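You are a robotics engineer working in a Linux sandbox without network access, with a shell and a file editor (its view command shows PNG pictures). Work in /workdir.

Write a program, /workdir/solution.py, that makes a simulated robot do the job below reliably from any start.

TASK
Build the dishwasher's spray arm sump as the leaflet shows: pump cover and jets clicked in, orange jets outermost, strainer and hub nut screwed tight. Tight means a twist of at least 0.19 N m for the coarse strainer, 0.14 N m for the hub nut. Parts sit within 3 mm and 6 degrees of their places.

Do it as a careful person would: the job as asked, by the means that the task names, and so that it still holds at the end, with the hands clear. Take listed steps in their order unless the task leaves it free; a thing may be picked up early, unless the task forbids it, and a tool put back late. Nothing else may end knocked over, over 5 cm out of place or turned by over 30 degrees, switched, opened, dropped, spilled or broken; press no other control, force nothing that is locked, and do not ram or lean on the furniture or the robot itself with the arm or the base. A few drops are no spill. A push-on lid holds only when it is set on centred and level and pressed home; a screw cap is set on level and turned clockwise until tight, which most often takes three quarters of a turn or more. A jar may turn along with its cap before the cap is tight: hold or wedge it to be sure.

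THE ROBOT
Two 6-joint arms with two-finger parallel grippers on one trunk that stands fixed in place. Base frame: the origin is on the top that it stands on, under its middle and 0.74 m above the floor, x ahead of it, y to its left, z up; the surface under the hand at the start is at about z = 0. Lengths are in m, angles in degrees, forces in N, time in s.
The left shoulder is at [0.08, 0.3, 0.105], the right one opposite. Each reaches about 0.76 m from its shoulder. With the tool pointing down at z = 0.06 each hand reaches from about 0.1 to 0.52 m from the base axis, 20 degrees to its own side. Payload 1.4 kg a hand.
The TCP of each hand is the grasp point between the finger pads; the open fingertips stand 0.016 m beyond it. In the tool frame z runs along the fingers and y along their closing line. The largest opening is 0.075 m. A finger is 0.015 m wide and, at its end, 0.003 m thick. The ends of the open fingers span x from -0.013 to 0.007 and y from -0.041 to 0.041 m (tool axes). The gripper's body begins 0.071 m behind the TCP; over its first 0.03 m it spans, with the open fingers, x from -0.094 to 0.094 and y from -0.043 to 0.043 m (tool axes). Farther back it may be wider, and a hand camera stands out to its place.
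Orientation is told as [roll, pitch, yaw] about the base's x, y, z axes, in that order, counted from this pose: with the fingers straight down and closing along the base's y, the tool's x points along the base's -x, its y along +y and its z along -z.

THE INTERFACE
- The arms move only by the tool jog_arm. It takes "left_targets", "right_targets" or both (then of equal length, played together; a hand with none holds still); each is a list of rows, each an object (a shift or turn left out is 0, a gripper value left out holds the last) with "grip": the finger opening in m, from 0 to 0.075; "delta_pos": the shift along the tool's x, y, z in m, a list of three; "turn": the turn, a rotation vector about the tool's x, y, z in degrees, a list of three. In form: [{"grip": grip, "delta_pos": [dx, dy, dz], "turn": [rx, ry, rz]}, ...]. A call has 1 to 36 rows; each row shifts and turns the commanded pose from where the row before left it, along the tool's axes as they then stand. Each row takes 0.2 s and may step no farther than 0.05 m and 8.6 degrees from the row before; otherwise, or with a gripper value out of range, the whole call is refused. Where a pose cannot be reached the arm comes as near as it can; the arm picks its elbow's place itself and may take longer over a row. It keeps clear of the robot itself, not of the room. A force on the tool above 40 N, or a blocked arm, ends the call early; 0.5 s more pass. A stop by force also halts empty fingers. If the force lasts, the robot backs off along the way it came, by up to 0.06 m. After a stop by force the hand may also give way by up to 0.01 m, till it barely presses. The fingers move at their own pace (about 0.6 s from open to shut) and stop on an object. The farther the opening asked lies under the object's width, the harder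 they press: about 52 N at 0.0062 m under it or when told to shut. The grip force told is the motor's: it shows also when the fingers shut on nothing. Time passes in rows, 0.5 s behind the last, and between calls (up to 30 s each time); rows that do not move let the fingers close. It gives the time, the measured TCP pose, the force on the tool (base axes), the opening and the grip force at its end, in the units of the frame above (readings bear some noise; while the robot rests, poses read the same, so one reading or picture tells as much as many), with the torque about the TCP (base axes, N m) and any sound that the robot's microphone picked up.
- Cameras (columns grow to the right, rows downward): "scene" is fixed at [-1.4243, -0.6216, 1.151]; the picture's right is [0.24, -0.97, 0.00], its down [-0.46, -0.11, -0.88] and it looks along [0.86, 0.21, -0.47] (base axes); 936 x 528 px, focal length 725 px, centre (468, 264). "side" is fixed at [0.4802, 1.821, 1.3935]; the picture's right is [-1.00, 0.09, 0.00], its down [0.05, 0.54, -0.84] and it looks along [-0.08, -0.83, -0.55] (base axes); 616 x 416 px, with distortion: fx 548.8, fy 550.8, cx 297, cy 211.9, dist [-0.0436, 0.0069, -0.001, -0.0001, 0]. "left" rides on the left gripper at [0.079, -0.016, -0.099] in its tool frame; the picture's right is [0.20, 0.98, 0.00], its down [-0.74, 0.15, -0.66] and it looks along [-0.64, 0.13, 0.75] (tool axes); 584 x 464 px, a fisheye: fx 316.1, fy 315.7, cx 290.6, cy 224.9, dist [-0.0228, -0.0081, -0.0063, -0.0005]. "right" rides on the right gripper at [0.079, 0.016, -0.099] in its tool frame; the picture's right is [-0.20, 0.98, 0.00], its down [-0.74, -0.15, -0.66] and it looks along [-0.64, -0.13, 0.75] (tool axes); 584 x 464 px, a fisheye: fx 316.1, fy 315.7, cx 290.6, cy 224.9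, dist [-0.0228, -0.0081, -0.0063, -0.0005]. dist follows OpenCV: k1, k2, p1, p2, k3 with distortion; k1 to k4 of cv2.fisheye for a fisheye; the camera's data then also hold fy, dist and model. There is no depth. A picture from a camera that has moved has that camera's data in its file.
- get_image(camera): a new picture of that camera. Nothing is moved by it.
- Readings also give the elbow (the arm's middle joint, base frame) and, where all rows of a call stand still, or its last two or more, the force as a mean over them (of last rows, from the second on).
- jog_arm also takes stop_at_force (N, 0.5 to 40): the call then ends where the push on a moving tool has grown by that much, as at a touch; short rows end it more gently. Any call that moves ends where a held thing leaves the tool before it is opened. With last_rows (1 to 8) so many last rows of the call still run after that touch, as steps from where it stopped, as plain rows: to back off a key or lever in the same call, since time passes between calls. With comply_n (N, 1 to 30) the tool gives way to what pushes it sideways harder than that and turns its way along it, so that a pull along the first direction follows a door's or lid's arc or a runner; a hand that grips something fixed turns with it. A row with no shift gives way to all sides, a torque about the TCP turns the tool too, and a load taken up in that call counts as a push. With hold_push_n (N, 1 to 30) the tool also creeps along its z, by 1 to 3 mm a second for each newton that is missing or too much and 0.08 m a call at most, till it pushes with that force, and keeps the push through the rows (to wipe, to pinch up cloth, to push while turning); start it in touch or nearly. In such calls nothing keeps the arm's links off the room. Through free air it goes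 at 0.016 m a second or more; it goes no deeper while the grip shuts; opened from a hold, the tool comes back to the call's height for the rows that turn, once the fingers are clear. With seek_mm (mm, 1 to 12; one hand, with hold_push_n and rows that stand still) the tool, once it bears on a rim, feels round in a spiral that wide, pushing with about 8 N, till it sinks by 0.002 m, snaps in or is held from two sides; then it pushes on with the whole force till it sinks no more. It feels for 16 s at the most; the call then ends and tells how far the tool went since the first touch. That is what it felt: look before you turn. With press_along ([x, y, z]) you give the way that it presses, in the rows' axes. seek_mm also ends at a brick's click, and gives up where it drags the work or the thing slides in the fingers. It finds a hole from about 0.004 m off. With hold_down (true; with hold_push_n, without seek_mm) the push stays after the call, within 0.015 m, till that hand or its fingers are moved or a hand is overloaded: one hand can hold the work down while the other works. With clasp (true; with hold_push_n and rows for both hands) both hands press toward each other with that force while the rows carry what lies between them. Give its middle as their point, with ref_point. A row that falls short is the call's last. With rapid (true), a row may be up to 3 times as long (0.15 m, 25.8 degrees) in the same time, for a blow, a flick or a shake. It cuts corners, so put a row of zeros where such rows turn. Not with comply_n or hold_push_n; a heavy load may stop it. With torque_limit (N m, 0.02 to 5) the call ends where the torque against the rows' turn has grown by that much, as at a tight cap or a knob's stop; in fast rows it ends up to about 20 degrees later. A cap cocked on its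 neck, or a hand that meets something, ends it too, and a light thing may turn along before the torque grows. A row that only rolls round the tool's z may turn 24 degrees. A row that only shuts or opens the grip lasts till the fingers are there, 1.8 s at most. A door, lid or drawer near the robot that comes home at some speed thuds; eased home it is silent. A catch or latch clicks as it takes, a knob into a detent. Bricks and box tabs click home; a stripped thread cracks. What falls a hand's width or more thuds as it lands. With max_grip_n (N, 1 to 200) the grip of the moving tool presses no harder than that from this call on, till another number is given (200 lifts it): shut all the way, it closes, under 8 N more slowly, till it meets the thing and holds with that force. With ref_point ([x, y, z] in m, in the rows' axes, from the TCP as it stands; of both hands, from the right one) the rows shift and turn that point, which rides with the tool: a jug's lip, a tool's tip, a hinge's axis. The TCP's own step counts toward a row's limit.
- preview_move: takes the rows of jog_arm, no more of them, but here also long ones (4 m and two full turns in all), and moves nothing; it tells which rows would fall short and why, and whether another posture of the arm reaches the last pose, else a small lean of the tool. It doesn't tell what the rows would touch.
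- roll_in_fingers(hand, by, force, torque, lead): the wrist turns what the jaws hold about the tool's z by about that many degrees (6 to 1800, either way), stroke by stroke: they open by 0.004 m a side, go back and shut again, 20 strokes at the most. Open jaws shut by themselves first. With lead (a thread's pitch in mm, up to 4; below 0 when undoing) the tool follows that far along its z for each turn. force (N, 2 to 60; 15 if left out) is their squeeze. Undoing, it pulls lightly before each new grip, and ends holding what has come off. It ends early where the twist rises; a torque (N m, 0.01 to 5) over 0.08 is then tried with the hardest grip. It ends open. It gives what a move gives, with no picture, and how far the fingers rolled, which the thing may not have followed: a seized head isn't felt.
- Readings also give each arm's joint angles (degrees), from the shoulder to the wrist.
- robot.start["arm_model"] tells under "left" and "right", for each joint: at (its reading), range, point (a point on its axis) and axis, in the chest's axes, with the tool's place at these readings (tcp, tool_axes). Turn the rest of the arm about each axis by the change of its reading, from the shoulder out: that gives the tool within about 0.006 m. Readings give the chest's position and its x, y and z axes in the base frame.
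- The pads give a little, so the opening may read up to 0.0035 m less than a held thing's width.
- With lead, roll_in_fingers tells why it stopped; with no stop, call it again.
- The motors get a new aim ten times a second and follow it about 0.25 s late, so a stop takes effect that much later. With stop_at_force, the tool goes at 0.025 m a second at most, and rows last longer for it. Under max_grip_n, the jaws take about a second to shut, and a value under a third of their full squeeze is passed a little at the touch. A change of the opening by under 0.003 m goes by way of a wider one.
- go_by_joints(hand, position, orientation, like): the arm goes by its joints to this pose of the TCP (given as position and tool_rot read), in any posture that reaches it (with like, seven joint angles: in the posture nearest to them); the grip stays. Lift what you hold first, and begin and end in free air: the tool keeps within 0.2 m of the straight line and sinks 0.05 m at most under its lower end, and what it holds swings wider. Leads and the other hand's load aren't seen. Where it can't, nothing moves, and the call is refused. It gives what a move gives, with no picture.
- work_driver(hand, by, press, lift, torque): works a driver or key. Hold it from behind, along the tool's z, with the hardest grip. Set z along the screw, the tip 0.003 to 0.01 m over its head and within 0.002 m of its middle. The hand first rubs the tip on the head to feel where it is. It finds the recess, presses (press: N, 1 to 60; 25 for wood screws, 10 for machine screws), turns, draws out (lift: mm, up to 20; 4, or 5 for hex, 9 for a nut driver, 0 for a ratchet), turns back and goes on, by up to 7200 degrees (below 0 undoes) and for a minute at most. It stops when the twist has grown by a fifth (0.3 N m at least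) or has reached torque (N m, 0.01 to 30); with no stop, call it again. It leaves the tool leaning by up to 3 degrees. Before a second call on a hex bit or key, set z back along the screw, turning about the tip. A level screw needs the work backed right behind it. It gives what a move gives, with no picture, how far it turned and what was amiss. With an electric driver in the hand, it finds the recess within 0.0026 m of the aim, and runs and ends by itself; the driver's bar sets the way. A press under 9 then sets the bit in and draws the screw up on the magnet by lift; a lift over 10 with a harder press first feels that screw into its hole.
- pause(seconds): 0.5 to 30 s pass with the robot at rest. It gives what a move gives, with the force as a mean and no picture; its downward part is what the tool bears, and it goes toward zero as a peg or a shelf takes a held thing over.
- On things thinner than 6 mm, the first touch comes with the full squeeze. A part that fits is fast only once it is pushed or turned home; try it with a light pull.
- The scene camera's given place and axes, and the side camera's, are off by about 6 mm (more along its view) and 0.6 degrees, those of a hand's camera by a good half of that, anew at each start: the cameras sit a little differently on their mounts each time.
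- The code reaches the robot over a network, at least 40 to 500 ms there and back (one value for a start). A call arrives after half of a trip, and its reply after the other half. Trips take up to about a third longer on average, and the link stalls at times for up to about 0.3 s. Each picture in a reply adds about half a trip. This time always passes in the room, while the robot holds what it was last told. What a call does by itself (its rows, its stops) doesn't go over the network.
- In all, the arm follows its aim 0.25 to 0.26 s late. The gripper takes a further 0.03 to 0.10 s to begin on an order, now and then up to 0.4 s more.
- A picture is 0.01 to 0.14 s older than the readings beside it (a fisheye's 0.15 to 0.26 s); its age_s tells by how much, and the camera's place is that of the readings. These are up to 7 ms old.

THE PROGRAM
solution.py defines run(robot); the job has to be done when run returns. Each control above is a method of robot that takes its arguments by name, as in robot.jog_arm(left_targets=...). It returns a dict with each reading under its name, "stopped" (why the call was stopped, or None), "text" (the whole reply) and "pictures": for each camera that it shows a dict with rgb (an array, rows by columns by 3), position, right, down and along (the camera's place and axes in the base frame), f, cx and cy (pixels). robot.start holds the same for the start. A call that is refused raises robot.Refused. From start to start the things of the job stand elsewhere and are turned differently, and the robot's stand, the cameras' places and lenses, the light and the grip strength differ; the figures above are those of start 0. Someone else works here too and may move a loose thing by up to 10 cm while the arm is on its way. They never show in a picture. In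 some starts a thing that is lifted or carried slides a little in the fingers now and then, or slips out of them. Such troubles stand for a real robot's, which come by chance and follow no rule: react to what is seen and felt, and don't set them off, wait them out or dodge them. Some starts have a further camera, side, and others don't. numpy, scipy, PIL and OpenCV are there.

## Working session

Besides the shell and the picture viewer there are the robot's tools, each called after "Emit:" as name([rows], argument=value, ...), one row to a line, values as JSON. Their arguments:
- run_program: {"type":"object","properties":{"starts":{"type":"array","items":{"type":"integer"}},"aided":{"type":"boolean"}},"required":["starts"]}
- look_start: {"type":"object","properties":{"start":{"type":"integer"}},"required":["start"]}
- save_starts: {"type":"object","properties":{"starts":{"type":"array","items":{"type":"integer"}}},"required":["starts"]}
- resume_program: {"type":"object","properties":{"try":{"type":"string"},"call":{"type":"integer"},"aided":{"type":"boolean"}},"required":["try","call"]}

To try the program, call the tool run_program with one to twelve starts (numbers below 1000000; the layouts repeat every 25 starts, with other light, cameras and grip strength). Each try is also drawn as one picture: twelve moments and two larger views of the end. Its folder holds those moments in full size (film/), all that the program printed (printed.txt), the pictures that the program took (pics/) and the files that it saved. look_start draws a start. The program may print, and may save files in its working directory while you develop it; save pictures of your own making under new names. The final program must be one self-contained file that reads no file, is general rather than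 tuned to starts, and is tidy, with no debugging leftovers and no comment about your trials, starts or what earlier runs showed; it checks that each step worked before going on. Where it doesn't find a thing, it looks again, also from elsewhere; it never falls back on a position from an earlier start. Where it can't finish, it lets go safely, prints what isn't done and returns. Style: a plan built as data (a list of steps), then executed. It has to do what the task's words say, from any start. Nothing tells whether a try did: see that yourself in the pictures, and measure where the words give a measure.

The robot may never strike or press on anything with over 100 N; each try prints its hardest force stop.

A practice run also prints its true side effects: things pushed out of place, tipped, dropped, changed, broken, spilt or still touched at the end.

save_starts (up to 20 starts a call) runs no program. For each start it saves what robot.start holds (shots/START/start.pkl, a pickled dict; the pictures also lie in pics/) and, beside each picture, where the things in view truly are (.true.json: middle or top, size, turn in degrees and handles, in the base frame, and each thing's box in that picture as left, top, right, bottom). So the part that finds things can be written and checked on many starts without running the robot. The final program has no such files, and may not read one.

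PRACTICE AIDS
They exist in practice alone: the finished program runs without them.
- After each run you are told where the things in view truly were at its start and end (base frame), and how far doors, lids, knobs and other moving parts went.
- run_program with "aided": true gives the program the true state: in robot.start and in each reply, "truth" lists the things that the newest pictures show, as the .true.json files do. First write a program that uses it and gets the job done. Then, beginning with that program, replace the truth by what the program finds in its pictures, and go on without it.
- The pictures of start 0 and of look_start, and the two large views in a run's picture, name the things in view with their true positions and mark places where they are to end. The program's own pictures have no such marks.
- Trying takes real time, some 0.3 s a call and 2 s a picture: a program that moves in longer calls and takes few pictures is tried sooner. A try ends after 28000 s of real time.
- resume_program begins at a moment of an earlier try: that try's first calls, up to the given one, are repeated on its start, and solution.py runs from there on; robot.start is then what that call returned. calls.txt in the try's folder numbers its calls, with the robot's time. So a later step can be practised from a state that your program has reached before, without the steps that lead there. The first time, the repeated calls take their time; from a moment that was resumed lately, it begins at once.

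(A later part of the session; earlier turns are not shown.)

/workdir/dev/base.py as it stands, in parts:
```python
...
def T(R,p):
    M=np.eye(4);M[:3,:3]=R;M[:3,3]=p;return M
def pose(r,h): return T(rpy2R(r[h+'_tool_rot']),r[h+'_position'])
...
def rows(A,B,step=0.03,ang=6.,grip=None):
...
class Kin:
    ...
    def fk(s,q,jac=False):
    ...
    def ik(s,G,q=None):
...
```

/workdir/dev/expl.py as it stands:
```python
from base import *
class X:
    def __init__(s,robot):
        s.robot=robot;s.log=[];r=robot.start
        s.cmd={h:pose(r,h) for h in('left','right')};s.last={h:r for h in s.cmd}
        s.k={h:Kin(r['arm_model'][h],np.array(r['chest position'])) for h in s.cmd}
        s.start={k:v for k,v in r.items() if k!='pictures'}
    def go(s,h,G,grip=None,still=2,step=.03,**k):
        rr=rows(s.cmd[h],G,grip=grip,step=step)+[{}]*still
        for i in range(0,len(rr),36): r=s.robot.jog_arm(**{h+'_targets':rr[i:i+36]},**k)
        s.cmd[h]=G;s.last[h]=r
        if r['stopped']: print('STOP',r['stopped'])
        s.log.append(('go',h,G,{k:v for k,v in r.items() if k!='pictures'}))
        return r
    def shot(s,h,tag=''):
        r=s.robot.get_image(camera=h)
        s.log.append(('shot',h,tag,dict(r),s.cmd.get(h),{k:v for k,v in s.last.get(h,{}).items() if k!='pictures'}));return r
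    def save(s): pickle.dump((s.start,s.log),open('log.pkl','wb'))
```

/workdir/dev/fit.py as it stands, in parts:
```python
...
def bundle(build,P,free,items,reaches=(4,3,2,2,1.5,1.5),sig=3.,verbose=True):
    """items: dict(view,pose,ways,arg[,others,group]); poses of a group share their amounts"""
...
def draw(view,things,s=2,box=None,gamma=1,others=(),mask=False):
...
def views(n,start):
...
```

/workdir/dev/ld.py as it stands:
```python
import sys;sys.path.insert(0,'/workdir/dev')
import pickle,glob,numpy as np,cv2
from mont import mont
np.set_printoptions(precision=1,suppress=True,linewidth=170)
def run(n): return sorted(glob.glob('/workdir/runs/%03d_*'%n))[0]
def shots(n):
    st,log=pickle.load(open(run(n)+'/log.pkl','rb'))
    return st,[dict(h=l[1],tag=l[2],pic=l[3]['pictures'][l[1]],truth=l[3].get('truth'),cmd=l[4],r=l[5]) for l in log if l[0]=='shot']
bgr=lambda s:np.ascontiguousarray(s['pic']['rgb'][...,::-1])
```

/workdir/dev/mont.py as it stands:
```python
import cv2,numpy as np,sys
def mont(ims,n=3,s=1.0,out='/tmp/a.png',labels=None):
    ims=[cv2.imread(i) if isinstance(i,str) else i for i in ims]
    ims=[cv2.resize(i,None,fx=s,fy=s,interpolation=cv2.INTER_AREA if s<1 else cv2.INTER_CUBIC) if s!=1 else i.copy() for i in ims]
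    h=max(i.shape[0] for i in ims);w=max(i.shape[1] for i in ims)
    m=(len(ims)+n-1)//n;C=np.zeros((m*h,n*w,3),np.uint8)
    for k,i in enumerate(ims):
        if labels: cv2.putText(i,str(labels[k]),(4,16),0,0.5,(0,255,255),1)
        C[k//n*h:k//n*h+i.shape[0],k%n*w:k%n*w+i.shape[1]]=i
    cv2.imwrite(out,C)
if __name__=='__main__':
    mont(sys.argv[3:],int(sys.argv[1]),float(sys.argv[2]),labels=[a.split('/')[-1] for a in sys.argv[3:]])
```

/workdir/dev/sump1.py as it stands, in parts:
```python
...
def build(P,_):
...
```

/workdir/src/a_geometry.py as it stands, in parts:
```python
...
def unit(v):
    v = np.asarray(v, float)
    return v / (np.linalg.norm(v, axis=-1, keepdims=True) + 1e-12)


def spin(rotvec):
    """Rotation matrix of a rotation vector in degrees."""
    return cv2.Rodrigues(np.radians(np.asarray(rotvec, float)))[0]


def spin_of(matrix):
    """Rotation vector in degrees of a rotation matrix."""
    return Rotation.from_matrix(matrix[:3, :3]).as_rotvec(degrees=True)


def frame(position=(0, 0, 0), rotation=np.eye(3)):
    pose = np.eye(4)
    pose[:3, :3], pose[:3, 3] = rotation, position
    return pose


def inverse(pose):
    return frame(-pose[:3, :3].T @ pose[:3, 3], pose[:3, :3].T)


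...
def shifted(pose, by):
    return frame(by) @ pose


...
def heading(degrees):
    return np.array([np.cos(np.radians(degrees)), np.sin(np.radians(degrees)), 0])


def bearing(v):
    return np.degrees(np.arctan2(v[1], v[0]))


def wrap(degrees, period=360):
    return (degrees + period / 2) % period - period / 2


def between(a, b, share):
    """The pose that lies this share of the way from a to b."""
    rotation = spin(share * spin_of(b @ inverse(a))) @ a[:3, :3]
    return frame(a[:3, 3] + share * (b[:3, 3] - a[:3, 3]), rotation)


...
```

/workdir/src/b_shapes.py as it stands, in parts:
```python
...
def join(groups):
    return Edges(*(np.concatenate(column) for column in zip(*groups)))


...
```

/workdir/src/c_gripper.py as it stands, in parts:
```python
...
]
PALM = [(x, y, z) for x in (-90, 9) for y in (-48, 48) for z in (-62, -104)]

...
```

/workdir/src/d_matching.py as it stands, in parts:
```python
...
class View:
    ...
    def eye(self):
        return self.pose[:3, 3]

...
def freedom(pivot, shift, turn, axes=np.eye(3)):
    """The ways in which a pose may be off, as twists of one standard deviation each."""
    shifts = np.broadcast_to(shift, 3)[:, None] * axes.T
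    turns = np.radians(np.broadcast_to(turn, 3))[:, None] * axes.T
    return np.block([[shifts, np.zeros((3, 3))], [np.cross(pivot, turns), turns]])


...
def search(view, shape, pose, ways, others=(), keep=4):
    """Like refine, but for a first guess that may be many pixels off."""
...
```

View /tmp/a.png

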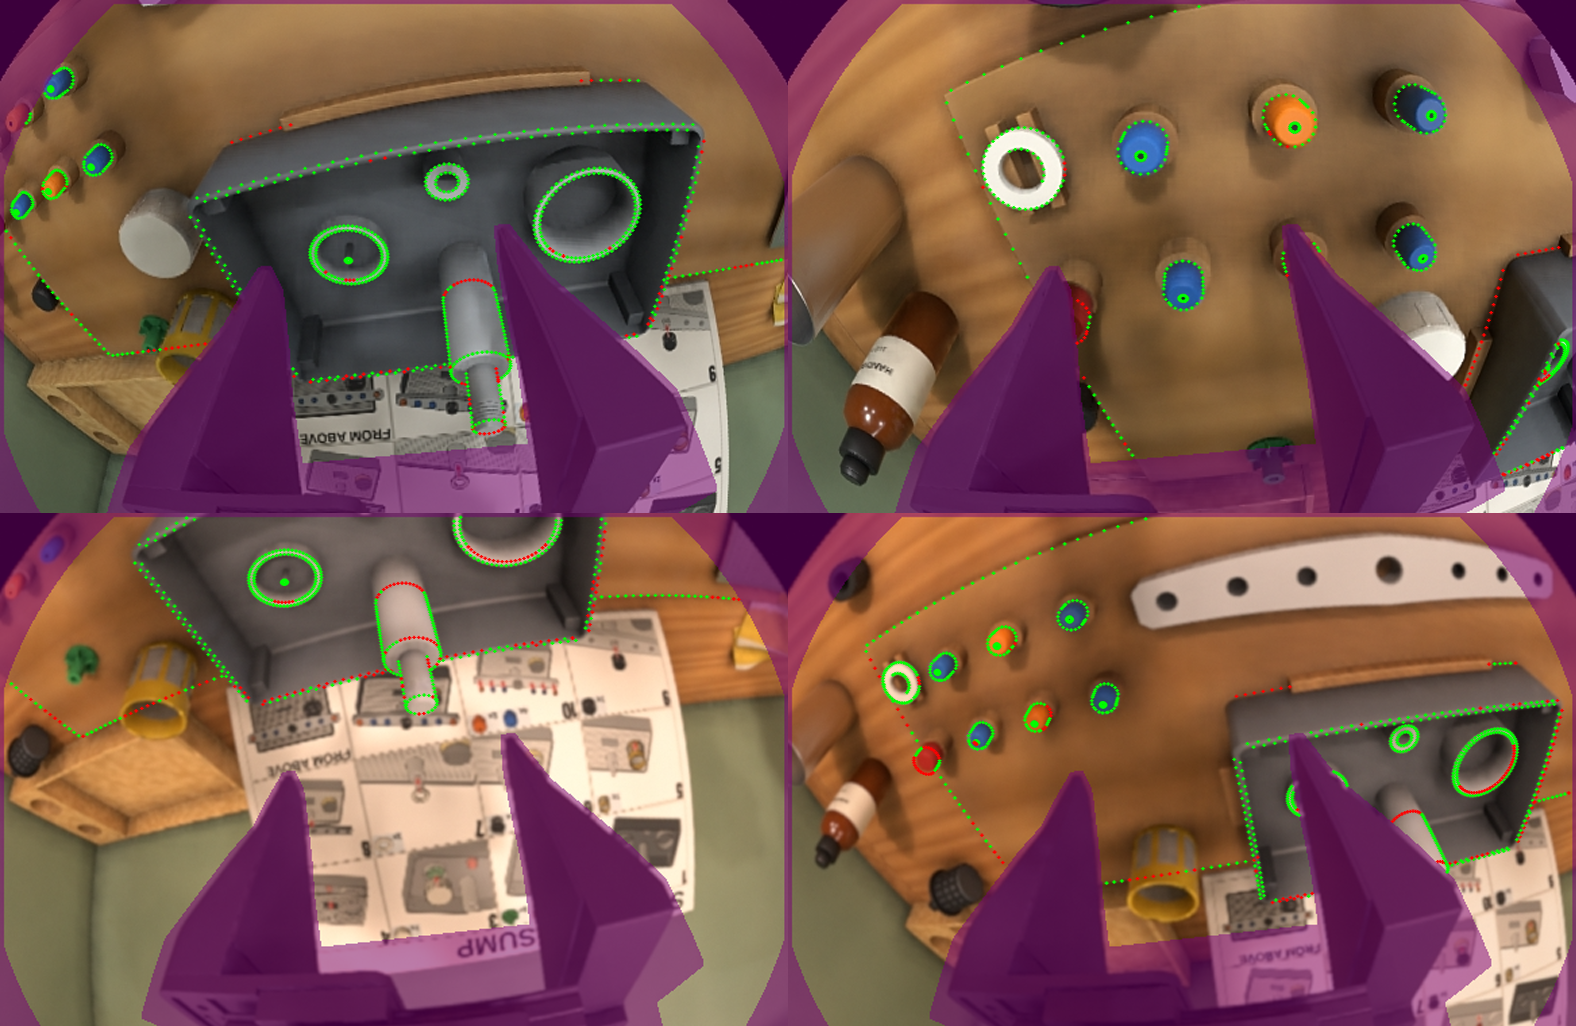

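```bash
cd /workdir; sed -i 's/for z in (-62, -104)\]/for z in (-68, -104)]/' src/c_gripper.py
cat > dev/kin1.py <<'EOF'
from sump1 import *
from base import Kin
P,_=pickle.load(open('/tmp/sump.pkl','rb'));sh=build(P,0)
S=views(5,9);st,_=shots(5);k=Kin(st['arm_model']['right'],np.array(st['chest position']))
out=[]
for i,s in enumerate(S):
    if s['h']!='right' or s['tag']=='fing': continue
    v=s['view'];m=search(v,sh,np.eye(4),freedom(v.eye,.007,2.),keep=2);true=inverse(m.pose)@s['tool']
    q0=np.array(s['r']['right_joint angles'])[[0,1,3,4,5,6]]
    qr=k.ik(s['tool'],q0)[0];qt=k.ik(true,q0)[0];qc=k.ik(s['cmd'],q0)[0]
    out.append((qc,qr,qt))
    f=lambda a:' '.join('%5.2f'%x for x in a)
    if i<26 or i>37 or 1:
        if s['tag'][0]=='j': j=int(s['tag'][1]);print(s['tag'],'c %.1f r %.2f t %.2f |'%(qc[j],qr[j],qt[j]),f(qt-qr))
        else: print(s['tag'],'%.2f'%m.support,np.round(qr).astype(int),'r-c',f(qr-qc),'| t-r',f(qt-qr),(true-s['tool'])[:3,3]*1000)
EOF
cd dev; time python3 kin1.py
```

```text
v 0.80 [-50  -2 100  80  86 -51] r-c -0.27  1.06 -0.87  0.94 -0.02 -0.94 | t-r -1.07 -0.65  0.71 -0.73  0.23 -0.03 [-4.4 -2.9 -0.5]
v 0.79 [ 44   3 108  71  89  44] r-c -0.25 -0.43  0.57  0.87 -0.54 -0.86 | t-r  1.24  0.02 -0.04 -0.30  1.59  2.41 [-0.   2.9 -1. ]
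v 0.84 [19 15 82 77 92 18] r-c  0.10  0.16  1.08  0.89 -0.57 -0.61 | t-r  1.00 -1.10  1.04 -0.63  1.40  1.73 [-2.5  2.1  1.2]
j0 c 20.4 r 20.19 t 21.05 |  0.87 -1.00  0.94 -0.58  1.49  1.81
j0 c 18.4 r 18.93 t 20.01 |  1.08 -1.08  1.07 -0.70  1.36  1.65
j0 c 17.4 r 17.87 t 18.93 |  1.06 -1.08  1.06 -0.65  1.33  1.70
j0 c 16.4 r 17.11 t 18.18 |  1.07 -1.17  1.17 -0.73  1.37  1.68
j0 c 18.4 r 18.09 t 18.82 |  0.73 -1.24  1.20 -0.74  1.36  1.61
j0 c 19.4 r 19.00 t 19.80 |  0.81 -1.03  0.94 -0.57  1.43  1.72
j1 c 17.0 r 16.14 t 15.04 |  1.09 -1.10  1.01 -0.64  1.33  1.68
j1 c 15.0 r 16.04 t 15.05 |  1.13 -0.99  0.95 -0.60  1.40  1.74
j1 c 14.0 r 15.77 t 14.81 |  1.12 -0.96  0.96 -0.60  1.39  1.75
j1 c 13.0 r 14.47 t 13.47 |  1.07 -0.99  0.98 -0.60  1.38  1.67
j1 c 15.0 r 14.56 t 13.45 |  1.06 -1.11  1.03 -0.64  1.39  1.67
j1 c 16.0 r 15.35 t 14.15 |  1.08 -1.20  1.16 -0.73  1.43  1.67
j2 c 83.0 r 81.59 t 82.53 |  1.02 -1.04  0.94 -0.62  1.38  1.62
j2 c 81.0 r 81.46 t 82.52 |  1.04 -1.10  1.06 -0.68  1.38  1.65
j2 c 80.0 r 80.38 t 81.32 |  1.10 -1.03  0.93 -0.57  1.39  1.67
j2 c 79.0 r 79.58 t 80.63 |  1.09 -1.09  1.05 -0.66  1.40  1.71
j2 c 81.0 r 79.80 t 80.83 |  1.06 -1.12  1.03 -0.67  1.37  1.69
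j2 c 82.0 r 80.97 t 82.01 |  1.08 -1.13  1.04 -0.68  1.35  1.77
j3 c 80.4 r 79.79 t 78.96 |  1.10 -1.14  1.10 -0.83  1.42  1.74
j3 c 76.4 r 77.61 t 77.03 |  1.07 -1.09  1.05 -0.57  1.35  1.67
j3 c 74.4 r 75.77 t 75.12 |  1.12 -1.08  1.00 -0.64  1.50  1.71
j3 c 72.4 r 73.62 t 73.06 |  1.06 -1.09  1.05 -0.56  1.41  1.66
j3 c 76.4 r 75.63 t 75.00 |  1.02 -1.04  0.98 -0.63  1.35  1.74
j3 c 78.4 r 77.96 t 77.19 |  1.12 -1.14  1.12 -0.76  1.45  1.75
j4 c 96.5 r 95.69 t 96.94 |  1.04 -1.09  1.08 -0.66  1.25  1.67
j4 c 92.5 r 93.28 t 94.91 |  1.00 -1.09  1.02 -0.60  1.62  1.76
j4 c 90.5 r 91.39 t 93.02 |  1.03 -1.12  1.06 -0.65  1.63  1.70
j4 c 88.5 r 89.17 t 90.83 |  1.09 -1.09  1.03 -0.67  1.66  1.75
j4 c 92.5 r 92.03 t 93.41 |  1.01 -1.06  0.97 -0.62  1.38  1.70
j4 c 94.5 r 93.73 t 95.09 |  1.08 -1.04  1.00 -0.62  1.37  1.77
j5 c 22.3 r 21.70 t 23.38 |  0.99 -1.03  0.93 -0.53  1.55  1.68
j5 c 18.3 r 19.52 t 21.39 |  1.08 -1.12  1.09 -0.70  1.62  1.86
j5 c 16.3 r 17.38 t 19.19 |  1.03 -1.12  1.09 -0.66  1.54  1.80
j5 c 14.3 r 15.48 t 17.30 |  0.93 -1.05  0.94 -0.56  1.55  1.81
j5 c 18.3 r 17.58 t 19.30 |  1.03 -1.10  1.05 -0.67  1.61  1.71
j5 c 20.3 r 19.23 t 20.90 |  1.06 -1.03  0.99 -0.58  1.56  1.67
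v 0.80 [19 21 70 86 99 78] r-c -0.10 -0.73  0.60 -0.47 -0.84 -0.98 | t-r  1.03 -0.91  0.90 -0.74  1.19  1.81 [-0.7  3.2  1.2]
v 0.85 [ 9 18 84 80 91  9] r-c  0.53  1.28 -0.84  0.79  0.71  1.13 | t-r  0.87 -1.11  1.11 -0.85  1.46  1.78 [-1.4  1.5  0.7]
v 0.82 [-17  14  95  72  91 -17] r-c  0.25  0.89 -0.72  0.90  0.63  1.05 | t-r  0.27 -1.18  1.16 -0.98  1.07  1.25 [-1.5 -0.4  0.8]
v 0.82 [-27  13 103  66  91 -27] r-c  0.49  1.18 -0.58  0.88  0.63  1.10 | t-r  0.07 -1.05  1.10 -0.96  0.80  0.91 [-1.7 -0.7  0.4]
v 0.80 [-31  11  99  70  91  58] r-c  0.41  1.18 -0.42 -0.55  0.60 -0.89 | t-r  0.01 -0.56  0.60 -0.74  0.56  0.70 [ 0.1 -1.5 -0.3]
v 0.81 [-22  33  63  84  90  29] r-c -0.49 -1.34  1.21 -0.71  0.35  0.71 | t-r -0.05 -1.06  1.47 -1.21  0.91  1.13 [-0.9 -2.1  0.1]
v 0.85 [-6  8 93 80 90 -5] r-c -0.43  0.83 -0.73  0.80  0.17  0.87 | t-r  0.18 -1.08  0.85 -0.67  1.06  1.35 [-1.4 -1.1  1. ]
v 0.80 [35 16 83 81 90 34] r-c -0.12 -0.92  1.06 -0.83 -0.49 -0.82 | t-r  1.10 -0.54  0.50 -0.63  1.49  2.03 [-1.   2.9 -0.2]
v 0.79 [38 29 66 84 89 38] r-c -0.25 -0.78  0.74 -0.67 -0.59 -0.85 | t-r  1.05 -0.60  0.85 -0.88  1.58  2.02 [-1.4  3.2 -0.8]
real	0m11.026s
user	0m19.193s
sys	0m0.922s
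```

```bash
cd /workdir/dev; cat > kin2.py <<'EOF'
from ld import *
from base import *
st,log=pickle.load(open(run(5)+'/log.pkl','rb'))
np.set_printoptions(precision=2)
for h in('right','left'):
    k=Kin(st['arm_model'][h],np.array(st['chest position']));D=[];Tq=[];Q=[]
    for l in log:
        if l[0]!='go' or l[1]!=h: continue
        r=l[3];q0=np.array(r[h+'_joint angles'])[[0,1,3,4,5,6]]
        qr=k.ik(pose(r,h),q0)[0];qc=k.ik(l[2],q0)[0];J=k.fk(qr,True)[1]
        D.append(qc-qr);Tq.append(J.T@np.r_[r[h+'_mean force'],r[h+'_wrist_torque']]);Q.append(qr-q0)
    D=np.array(D);Tq=np.array(Tq);print(h,'q ik - read',np.mean(Q,0),np.std(Q,0))
    for j in range(6):
        a=np.polyfit(Tq[:,j],D[:,j],1);e=D[:,j]-np.polyval(a,Tq[:,j]);print(j,'Kp %.1f off %.2f resid %.2f'%(-57.3/a[0],a[1],e.std()),'tau',np.percentile(Tq[:,j],[3,97]),np.round(e[::6],2))
print([k for k in log[0][3]]);print(log[0][3]['text'][-200:])
EOF
python3 kin2.py
```

```text
right q ik - read [ 0.01 -0.03  0.04 -0.   -0.01  0.01] [0.03 0.05 0.08 0.06 0.04 0.05]
0 Kp 46.8 off -0.05 resid 0.18 tau [-0.29  0.3 ] [-0.14 -0.14 -0.02 -0.05 -0.12  0.1  -0.17  0.02 -0.23  0.54]
1 Kp -62.0 off -0.46 resid 0.62 tau [-0.59  0.92] [-1.47  0.69 -0.38 -1.28 -0.33 -0.02  0.25 -0.19 -0.34  0.76]
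2 Kp 121.4 off 0.11 resid 0.30 tau [-1.81  2.29] [-0.89  0.23 -0.42 -0.13 -0.12  0.1  -0.09  0.37 -0.16 -0.28]
3 Kp -184.3 off -0.59 resid 0.67 tau [-1.33  1.65] [ 1.2   0.72 -0.59 -0.37 -0.45 -0.71 -0.51 -0.69  0.21  1.05]
4 Kp 66.9 off 0.21 resid 0.53 tau [-0.16  0.19] [-1.11  0.48  0.17  0.29  0.28  0.14 -0.93 -0.8  -1.02  0.31]
5 Kp 15.3 off 0.03 resid 0.55 tau [-0.24  0.18] [-0.54  0.11  0.23  0.26  0.12  0.14  0.33 -1.   -0.57 -0.06]
left q ik - read [ 0.02 -0.03  0.03 -0.    0.01  0.03] [0.03 0.06 0.07 0.06 0.03 0.05]
0 Kp 61.9 off 0.03 resid 0.16 tau [-0.69  0.37] [ 0.01 -0.3   0.23]
1 Kp -25.8 off -0.05 resid 0.42 tau [-0.38  0.9 ] [-0.3  -0.01  0.87]
2 Kp 91.8 off -0.24 resid 0.26 tau [-1.6   2.16] [-0.03 -0.29 -0.49]
3 Kp -138.6 off 0.28 resid 0.53 tau [-1.2   1.52] [0.75 0.14 0.5 ]
4 Kp 22.1 off 0.05 resid 0.63 tau [-0.08  0.23] [ 0.62 -0.37  0.32]
5 Kp 49.1 off 0.44 resid 0.75 tau [-0.13  0.17] [ 0.34 -1.64  0.45]
['stopped', 'text', 'time', 'left_position', 'left_tool_rot', 'left_contact_force', 'left_mean force', 'left_wrist_torque', 'left_gripper_width', 'left_grip_force', 'left_joint angles', 'left_elbow', 'right_position', 'right_tool_rot', 'right_contact_force', 'right_mean force', 'right_wrist_torque', 'right_gripper_width', 'right_grip_force', 'right_joint angles', 'right_elbow', "right joints allow a turn about the tool's z of", 'chest position', 'chest axes', 'truth']
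ght_elbow: [0.1102, -0.4057, 0.3493]
right joints allow a turn about the tool's z of: [30.0, -50.0]
chest position: [0.0002, 0.0, 0.105]
chest axes: [[1.0, 0.0, 0.0], [0.0, 1.0, 0.0], [0.0, 0.0, 1.0]]
```

```bash
cd /workdir/dev; cat > kin2.py <<'EOF'
from ld import *
from base import *
from scipy.optimize import least_squares
st,log=pickle.load(open(run(5)+'/log.pkl','rb'))
np.set_printoptions(precision=2)
D=[];Js=[];W=[];Rs=[]
for h in('right','left'):
    k=Kin(st['arm_model'][h],np.array(st['chest position']))
    for l in log:
        if l[0]!='go' or l[1]!=h: continue
        r=l[3];q0=np.array(r[h+'_joint angles'])[[0,1,3,4,5,6]]
        qr=k.ik(pose(r,h),q0)[0];qc=k.ik(l[2],q0)[0];J=k.fk(qr,True)[1]
        D.append(np.radians(qc-qr));Js.append(J);W.append(np.r_[r[h+'_mean force'],r[h+'_wrist_torque']])
D=np.array(D);W=np.array(W);Js=np.array(Js)
def m1(x): return np.array([-np.linalg.solve(J.T,x[:6]*d) for J,d in zip(Js,D)])
def m2(x): return np.array([-np.linalg.solve(J@J.T+np.diag([x[6]**2]*3+[x[7]**2]*3),J@(x[:6]*d)) for J,d in zip(Js,D)])
for m in(m1,m2):
    s=least_squares(lambda x:((m(x)-W)[:,:3]).ravel(),[80,80,80,10,10,10,.02,.02],loss='soft_l1');print(s.x,(m(s.x)-W).std(0),W.std(0))
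    print([np.polyfit(m(s.x)[:,i],W[:,i],1) for i in range(3,6)])
for i in range(14,44,3): print(np.degrees(D[i]),W[i],m1(s.x)[i])
EOF
python3 kin2.py
```

```text
[28.95 25.4  33.19 -7.18 12.89  5.15  0.02  0.02] [1.31 0.91 0.88 0.6  0.6  0.08] [3.2  2.9  1.83 0.06 0.05 0.07]
[array([0.06, 0.01]), array([0.  , 0.03]), array([0.42, 0.01])]
[ 21.37 -19.4   83.26 -28.58  12.88 -14.93   0.   -12.28] [2.24 1.62 0.98 0.06 0.05 0.07] [3.2  2.9  1.83 0.06 0.05 0.07]
[array([25.9, -0. ]), array([-13.2 ,   0.03]), array([-36.29,   0.01])]
[-0.68 -0.22 -0.43 -0.97  0.5   0.55] [-3.73 -0.49 -2.85  0.03  0.06  0.07] [-4.23 -0.23 -4.95  0.4  -1.34 -0.11]
[-0.29  0.89 -0.5  -0.87  0.46  0.52] [-4.38 -1.23 -1.73  0.03  0.07  0.04] [-3.13 -0.44 -4.96  0.4  -1.02 -0.11]
[-0.27 -1.44 -0.39 -0.85  0.5   0.5 ] [ 1.03  0.44 -1.4   0.01  0.03  0.1 ] [-5.22 -1.2  -4.7   0.6  -1.56 -0.11]
[-0.31 -0.21  1.36 -0.79  0.49  0.43] [ 1.28  0.51  2.04  0.06 -0.01  0.11] [ 8.84  3.69  7.51 -0.62  1.7  -0.02]
[-0.2  -0.27 -0.63 -0.83  0.51  0.51] [-3.54 -1.25 -2.9   0.04  0.09  0.12] [-5.47 -1.37 -6.2   0.65 -1.61 -0.12]
[-0.17 -0.3   0.05  0.63  0.51  0.51] [-0.24  0.71 -0.37  0.04 -0.07  0.03] [ 0.09  0.64  1.57 -0.1   0.33 -0.12]
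[-0.18 -0.21 -0.02 -1.2   0.48  0.44] [-0.89 -0.35 -0.59  0.01  0.1   0.03] [-1.2   0.01 -2.67  0.35 -0.81 -0.07]
[-0.19 -0.24  0.05 -1.15  0.83  0.42] [ 0.    0.17 -0.24  0.04  0.07  0.01] [-0.68  0.06 -2.1   0.35 -0.61 -0.02]
[-0.11 -0.26  0.1  -1.18 -0.65  0.51] [-0.26  0.12 -0.18 -0.09  0.05  0.06] [-0.44  0.45 -1.81  0.01 -0.66 -0.15]
[-0.21 -0.2   0.02 -1.02 -0.89  0.56] [ 0.14 -0.02  0.34 -0.06  0.11  0.08] [-0.85  0.36 -2.   -0.06 -0.71 -0.12]
```

```bash
cd /workdir/dev; cat >> kin2.py <<'EOF'
print('---')
def m3(x): return np.array([-np.linalg.solve(J[:3]@J[:3].T+x[6]**2*np.eye(3),J[:3]@(x[:6]*d)) for J,d in zip(Js,D)])
s=least_squares(lambda x:(m3(x)-W[:,:3]).ravel(),[80,80,80,10,10,10,.02],loss='soft_l1');print(s.x,(m3(s.x)-W[:,:3]).std(0))
def m4(x): return np.array([-np.linalg.solve(J[:3,:3].T,(x[:3]*d[:3])) for J,d in zip(Js,D)])
s=least_squares(lambda x:(m4(x)-W[:,:3]).ravel(),[80,80,80],loss='soft_l1');print(s.x,(m4(s.x)-W[:,:3]).std(0))
for j in range(3,6):
    t=np.array([J[3:,j]@w[3:] for J,w in zip(Js,W)]);a=np.polyfit(D[:,j],t,1);print(j,a,(t-np.polyval(a,D[:,j])).std())
for j in range(3):
    t=np.array([J[:3,j]@w[:3] for J,w in zip(Js,W)]);A=np.c_[D,np.ones(len(D))];a=np.linalg.lstsq(A,t,rcond=None)[0];print(j,a,(t-A@a).std(),t.std())
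EOF
python3 kin2.py | sed -n '/---/,$p'
```

```text
---
[ 35.01  18.66 153.77   3.44   3.62  64.4   -0.  ] [1.55 1.18 0.92]
[ 26.83 -11.69  75.35] [1.89 1.35 1.27]
3 [-4.21 -0.01] 0.03050973176764824
4 [-4.06 -0.  ] 0.02447297291442858
5 [-4.46 -0.  ] 0.02767506761869698
0 [-33.14   1.33   0.55   0.39   0.8   -1.02  -0.04] 0.12102637159256142 0.2026528939211403
1 [ -5.88  -2.93 -34.03   3.11  10.66  -3.36   0.15] 0.20968699863094098 0.5104001210877689
2 [-14.58  30.41 -60.82  -6.05  28.09  -7.74   0.19] 0.47850103967531743 1.3291109474214828
```

```bash
cd /workdir
cat > src/e_chain.py <<'EOF'
from d_matching import *  # DEV


# ---------------------------------------------------------------- kinematics

JOINTS = [0, 1, 3, 4, 5, 6]
FINGERS_DOWN = np.diag([-1.0, 1, -1])


def tool_reading(reply, side):
    turn = Rotation.from_euler("xyz", reply[side + "_tool_rot"], degrees=True)
    return frame(reply[side + "_position"], turn.as_matrix() @ FINGERS_DOWN)


def pointing_down(position, yaw=0, lean=(0, 0, 0)):
    return frame(position, spin(lean) @ spin(Z * yaw) @ FINGERS_DOWN)


class Chain:
    """An arm's joints. Angles are in degrees."""

    def __init__(self, model, chest):
        self.home = np.array(model["at"])[JOINTS]
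        self.low, self.high = np.array(model["range"])[JOINTS].T
        self.points = np.array(model["point"])[JOINTS] + chest
        self.axes = unit(np.array(model["axis"])[JOINTS])
        axes = Rotation.from_matrix(np.array(model["tool_axes"]).T).as_matrix()
        self.tool = frame(np.add(model["tcp"], chest), axes)

    def posture(self, joints):
        """The tool's pose, and a point on each joint's axis with its direction."""
        rotation, shift = np.eye(3), np.zeros(3)
        points, axes = np.empty((2, 6, 3))
        for i, angle in enumerate(joints - self.home):
            points[i], axes[i] = rotation @ self.points[i] + shift, rotation @ self.axes[i]
            rotation = rotation @ spin(self.axes[i] * angle)
            shift = points[i] - rotation @ self.points[i]
        return frame(shift, rotation) @ self.tool, points, axes

    def pose(self, joints):
        return self.posture(joints)[0]

    def twists(self, joints, point=np.zeros(3)):
        """For each joint, how the point moves and the tool turns with one radian of it."""
        _, points, axes = self.posture(joints)
        return np.hstack([np.cross(axes, point - points), axes])

    def solve(self, goal, near, margin=0):
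        """Joints for a pose, and by how much they miss it."""
        joints, weights = np.array(near, float), np.array([1, 1, 1, 0.1, 0.1, 0.1])
        low, high = self.low + margin, self.high - margin
        for _ in range(30):
            pose, points, axes = self.posture(joints)
            turn = cv2.Rodrigues(goal[:3, :3] @ pose[:3, :3].T)[0].ravel()
            miss = np.append(goal[:3, 3] - pose[:3, 3], turn) * weights
            slopes = np.hstack([np.cross(axes, pose[:3, 3] - points), axes]) * weights
            pull = slopes @ miss
            slopes[((joints <= low) & (pull < 0)) | ((joints >= high) & (pull > 0))] = 0
            step = np.degrees(np.linalg.solve(slopes @ slopes.T + 1e-5 * np.eye(6), slopes @ miss))
            if np.abs(step).max() < 0.002:
                break
            joints = np.clip(joints + step * min(1, 30 / np.abs(step).max()), low, high)
        return joints, np.linalg.norm(miss)

    def guess(self, goal):
        """Rough joints for a pose: facing it, elbow up, the wrist rolled to its heading."""
        facing = bearing(goal[:3, 3] - self.points[0])
        joints = np.array([facing * self.axes[0, 2], 20, 75, 80, 90, 0])
        roll = wrap(bearing(goal[:3, 1]) - 90 - facing) * np.sign(self.axes[5, 2])
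        return np.clip(joints + [0, 0, 0, 0, 0, roll], self.low, self.high)
EOF
cat > solution.py <<'EOF'
import sys,pickle
sys.path.insert(0,'/workdir/src')
from e_chain import *
def run(robot):
    h='right';r=robot.start;c=Chain(r['arm_model'][h],r['chest position'])
    rd=lambda r:c.solve(tool_reading(r,h),np.array(r[h+'_joint angles'])[JOINTS])[0]
    S=dict(aim=rd(r));log=[]
    def play(aims,tag='',**k):
        p=c.pose(S['aim']);rows=[]
        for q in aims:
            n=c.pose(q);m=int(np.ceil(max(gap(p,n)[0]/.045,gap(p,n)[1]/8,1e-6)));a=p
            for i in range(m):
                b=between(p,n,(i+1)/m);rel=inverse(a)@b;rows.append(dict(delta_pos=rel[:3,3].tolist(),turn=spin_of(rel).tolist()));a=b
            p=n
        rows[0].update(k)
        r=robot.jog_arm(right_targets=rows);S['aim']=np.array(aims[-1]);log.append((tag,S['aim'],rd(r),r['right_contact_force'],r['right_wrist_torque'],r['stopped']));return rd(r)
    ik=lambda *a:c.solve(pointing_down(*a),c.guess(pointing_down(*a)))[0]
    play([ik([.187,-.63,.15]),ik([.3,-.3,.15]),ik([.40,-.17,.12])],grip=0)
    band=np.array([.45,1.1,.9,.9,.7,1.])
    rng=np.random.default_rng(0)
    for goal in (ik([.40,-.17,.10]),ik([.41,-.1,.10],-60)):
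        up=c.solve(shifted(c.pose(goal),Z*.01),goal)[0];d=np.where(np.abs(goal-up)>.1,np.sign(goal-up),1);log.append(('goal',goal,goal-up,0,0,0))
        for name,back,n in (('A',.7,1),('B',.7,3),('C',1.5,2),('D',1.5,5)):
            for i in range(6):
                g=goal+rng.normal(size=6)*.1
                play([g-d*(back+band)]*2+[g+d*band-d*back*(1-(k+1)/n) for k in range(n)],name)
        for i in range(10): play([S['aim']+d*.1],'inc')
    play([ik([.33,-.1,.13]),ik([.30,0,.12]),ik([.30,0,.05])])
    for z in np.arange(.042,.008,-.003): play([ik([.30,0,z])],'press')
    play([ik([.30,0,.1])])
    pickle.dump((r['arm_model'],r['chest position'],log),open('log.pkl','wb'))
EOF
```

```text
(no output)
```

Emit:
run_program(starts=[2])

```text
start 2: the program ran to its end; ended at 137 s after 83 calls; force stops 0; side effects: none; picture: runs/006_start2/film.png
truly, at the start (base frame, m): pump impeller middle [0.414, -0.58, 0.012], turned 160.0 degrees; check valve middle [0.323, -0.5, 0.035], turned -90.0 degrees; steel screen middle [0.373, 0.195, 0.039], turned 0.0 degrees; fine filter middle [0.481, -0.36, 0.049], turned -90.0 degrees; thrust washer middle [0.263, -0.498, 0.028], turned -90.0 degrees; new spray arm middle [0.179, -0.204, 0.008], turned 81.0 degrees; pump cover middle [0.404, -0.507, 0.032], turned -101.0 degrees; coarse strainer middle [0.401, -0.424, 0.049], turned -111.0 degrees; hub nut middle [0.204, -0.529, 0.011], turned 79.0 degrees; drive jet middle [0.265, -0.403, 0.033], turned -90.0 degrees; wash jet middle [0.323, -0.355, 0.033], turned -90.0 degrees; wash jet middle [0.323, -0.451, 0.033], turned -90.0 degrees; wash jet middle [0.265, -0.355, 0.033], turned -90.0 degrees; wash jet middle [0.265, -0.451, 0.033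], turned -90.0 degrees; drive jet middle [0.323, -0.403, 0.033], turned -90.0 degrees; steel brush cup middle [0.253, -0.61, 0.043], turned 0.0 degrees
truly, at the end (base frame, m): pump impeller middle [0.414, -0.58, 0.012], turned 160.0 degrees; check valve middle [0.323, -0.5, 0.035], turned -90.0 degrees; steel screen middle [0.373, 0.195, 0.039], turned 0.0 degrees; fine filter middle [0.481, -0.36, 0.049], turned -90.0 degrees; thrust washer middle [0.263, -0.498, 0.028], turned -90.0 degrees; new spray arm middle [0.179, -0.204, 0.008], turned 81.0 degrees; pump cover middle [0.404, -0.507, 0.032], turned -101.0 degrees; coarse strainer middle [0.401, -0.424, 0.049], turned -111.0 degrees; hub nut middle [0.204, -0.529, 0.011], turned 79.0 degrees; drive jet middle [0.265, -0.403, 0.033], turned -90.0 degrees; wash jet middle [0.323, -0.355, 0.033], turned -90.0 degrees; wash jet middle [0.323, -0.451, 0.033], turned -90.0 degrees; wash jet middle [0.265, -0.355, 0.033], turned -90.0 degrees; wash jet middle [0.265, -0.451, 0.033], turned -90.0 degrees; drive jet middle [0.323, -0.403, 0.033], turned -90.0 degrees; dish towel middle [0.511, 0.316, 0.022], its own corners [[0.379, 0.371, 0.003], [0.47, 0.332, 0.001], [0.645, 0.288, 0.002], [0.508, 0.222, 0.0]], 23% lying open
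```

```bash
cd /workdir/dev; cat > kin3.py <<'EOF'
from fit import *
from e_chain import *
np.set_printoptions(precision=2)
m,ch,log=pickle.load(open(run(6)+'/log.pkl','rb'));c=Chain(m['right'],ch)
import itertools
for tag,g in itertools.groupby(log,lambda l:l[0]):
    g=list(g)
    if tag=='goal': print('descent',g[0][2])
    elif tag in'ABCD' and tag:
        L=np.array([l[1]-l[2] for l in g]);E=np.array([c.pose(l[2])[:3,3]-c.pose(l[1]-L.mean(0))[:3,3] for l in g])*1000
        print(tag,L.mean(0),L.std(0),E.std(0))
    elif tag=='inc': print(np.array([l[1]-l[2] for l in g]).T)
    elif tag=='press':
        for l in g: print(c.pose(l[1])[:3,3]*1000,c.pose(l[2])[:3,3]*1000,l[1]-l[2],l[3],l[5])
EOF
python3 kin3.py
```

```text
descent [ 0.   -0.13  2.47 -2.34  0.   -0.  ]
A [ 0.69  0.14  0.92 -1.95  0.79  1.1 ] [0.08 0.19 0.3  0.35 0.22 0.15] [0.61 0.77 0.42]
B [ 0.63  0.19  0.92 -1.9   0.59  0.88] [0.03 0.17 0.23 0.19 0.24 0.13] [0.31 0.77 0.39]
C [ 0.69  0.39  0.47 -1.56  0.9   1.13] [0.03 0.22 0.43 0.31 0.16 0.16] [0.54 0.39 0.86]
D [ 0.58 -0.08  1.19 -2.28  0.83  1.01] [0.1  0.18 0.25 0.34 0.17 0.03] [0.66 0.72 0.26]
[[ 0.45  0.57  0.6   0.5   0.57  0.58  0.64  0.68  0.74  0.73]
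 [ 0.2   0.1   0.06  0.43  0.33  0.24  0.18  0.14  0.   -0.08]
 [ 0.77  0.85  0.91  0.3   0.38  0.51  0.53  0.56  0.71  0.8 ]
 [-1.71 -1.81 -1.86 -1.16 -1.27 -1.38 -1.39 -1.42 -1.57 -1.65]
 [ 0.65  0.75  0.72  0.3   0.3   0.18  0.16  0.12  0.13  0.01]
 [ 0.88  0.99  1.03  0.62  0.69  0.81  0.96  0.91  0.97  1.05]]
descent [ 0.   -0.13  2.47 -2.34  0.   -0.  ]
A [ 0.32 -0.45  0.89 -0.64  0.69  1.24] [0.06 0.31 0.37 0.54 0.15 0.09] [0.79 0.56 0.57]
B [ 0.3  -0.71  1.44 -1.14  0.58  1.05] [0.08 0.08 0.14 0.18 0.28 0.14] [0.32 0.42 0.76]
C [ 0.18 -0.83  1.48 -1.15  0.5   0.9 ] [0.04 0.17 0.31 0.28 0.11 0.21] [0.61 0.39 1.04]
D [ 0.35 -0.86  1.54 -1.17  0.6   1.11] [0.07 0.13 0.07 0.17 0.22 0.21] [0.73 0.71 0.72]
[[ 0.35  0.47  0.29  0.39  0.5   0.54  0.57  0.63  0.6   0.53]
 [-1.1  -1.18 -1.28 -1.22 -1.35 -1.35 -1.21 -1.28 -1.22 -1.19]
 [ 1.57  1.63  1.66  1.51  1.62  1.58  1.28  1.33  1.12  0.9 ]
 [-1.39 -1.46 -1.42 -1.23 -1.32 -1.26 -0.9  -0.97 -0.7  -0.6 ]
 [ 0.56  0.66  0.06  0.18  0.28  0.29  0.22  0.22  0.14  0.24]
 [ 1.13  1.24  0.97  0.88  0.98  0.93  0.87  0.83  1.01  1.04]]
[300.  -0.  42.] [300.7  -0.2  52. ] [-0.06  1.39  0.28 -0.47 -0.23  0.75] [-1.1, -0.1, 3.2] None
[300.  -0.  39.] [302.2   0.6  49.3] [ 0.02  1.2   0.66 -0.52 -0.23  0.73] [0.6, -0.6, 2.5] None
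[300.  -0.  36.] [301.9   0.6  47.2] [-0.04  1.24  0.81 -0.78 -0.3   0.67] [0.8, 0.3, 1.9] None
[300.  -0.  33.] [303.    1.2  44.7] [ 0.04  1.21  0.98 -0.71 -0.23  0.75] [1.0, -0.8, 2.4] None
[300.  -0.  30.] [302.8   0.5  41.6] [ 0.1   1.26  0.88 -0.79 -0.23  0.71] [-0.2, -0.2, 3.2] None
[300.  -0.  27.] [303.1   0.5  38.4] [ 0.1   1.3   0.79 -0.67 -0.3   0.71] [-0.3, -0.5, 1.3] None
[300.  -0.  24.] [303.2   0.6  35.8] [ 0.12  1.37  0.76 -0.65 -0.23  0.74] [0.5, 0.5, 2.8] None
[300.  -0.  21.] [302.9   0.8  35.5] [ 0.08  1.54  1.12 -1.18 -0.24  0.69] [2.1, 2.1, 6.0] None
[300.  -0.  18.] [303.    0.6  34.9] [ 0.13  1.77  1.31 -1.53 -0.16  0.75] [2.6, 2.9, 10.0] None
[300.  -0.  15.] [302.3   0.6  34.8] [ 0.16  2.    1.6  -2.11  0.05  0.66] [1.8, 1.7, 10.5] None
[300.  -0.  12.] [302.3   0.6  34.6] [ 0.16  2.18  1.98 -2.66  0.05  0.66] [3.5, 2.2, 11.2] None
[300.  -0.   9.] [302.    0.8  34.4] [ 0.13  2.44  2.21 -3.09  0.12  0.64] [4.6, 3.0, 13.4] None
```

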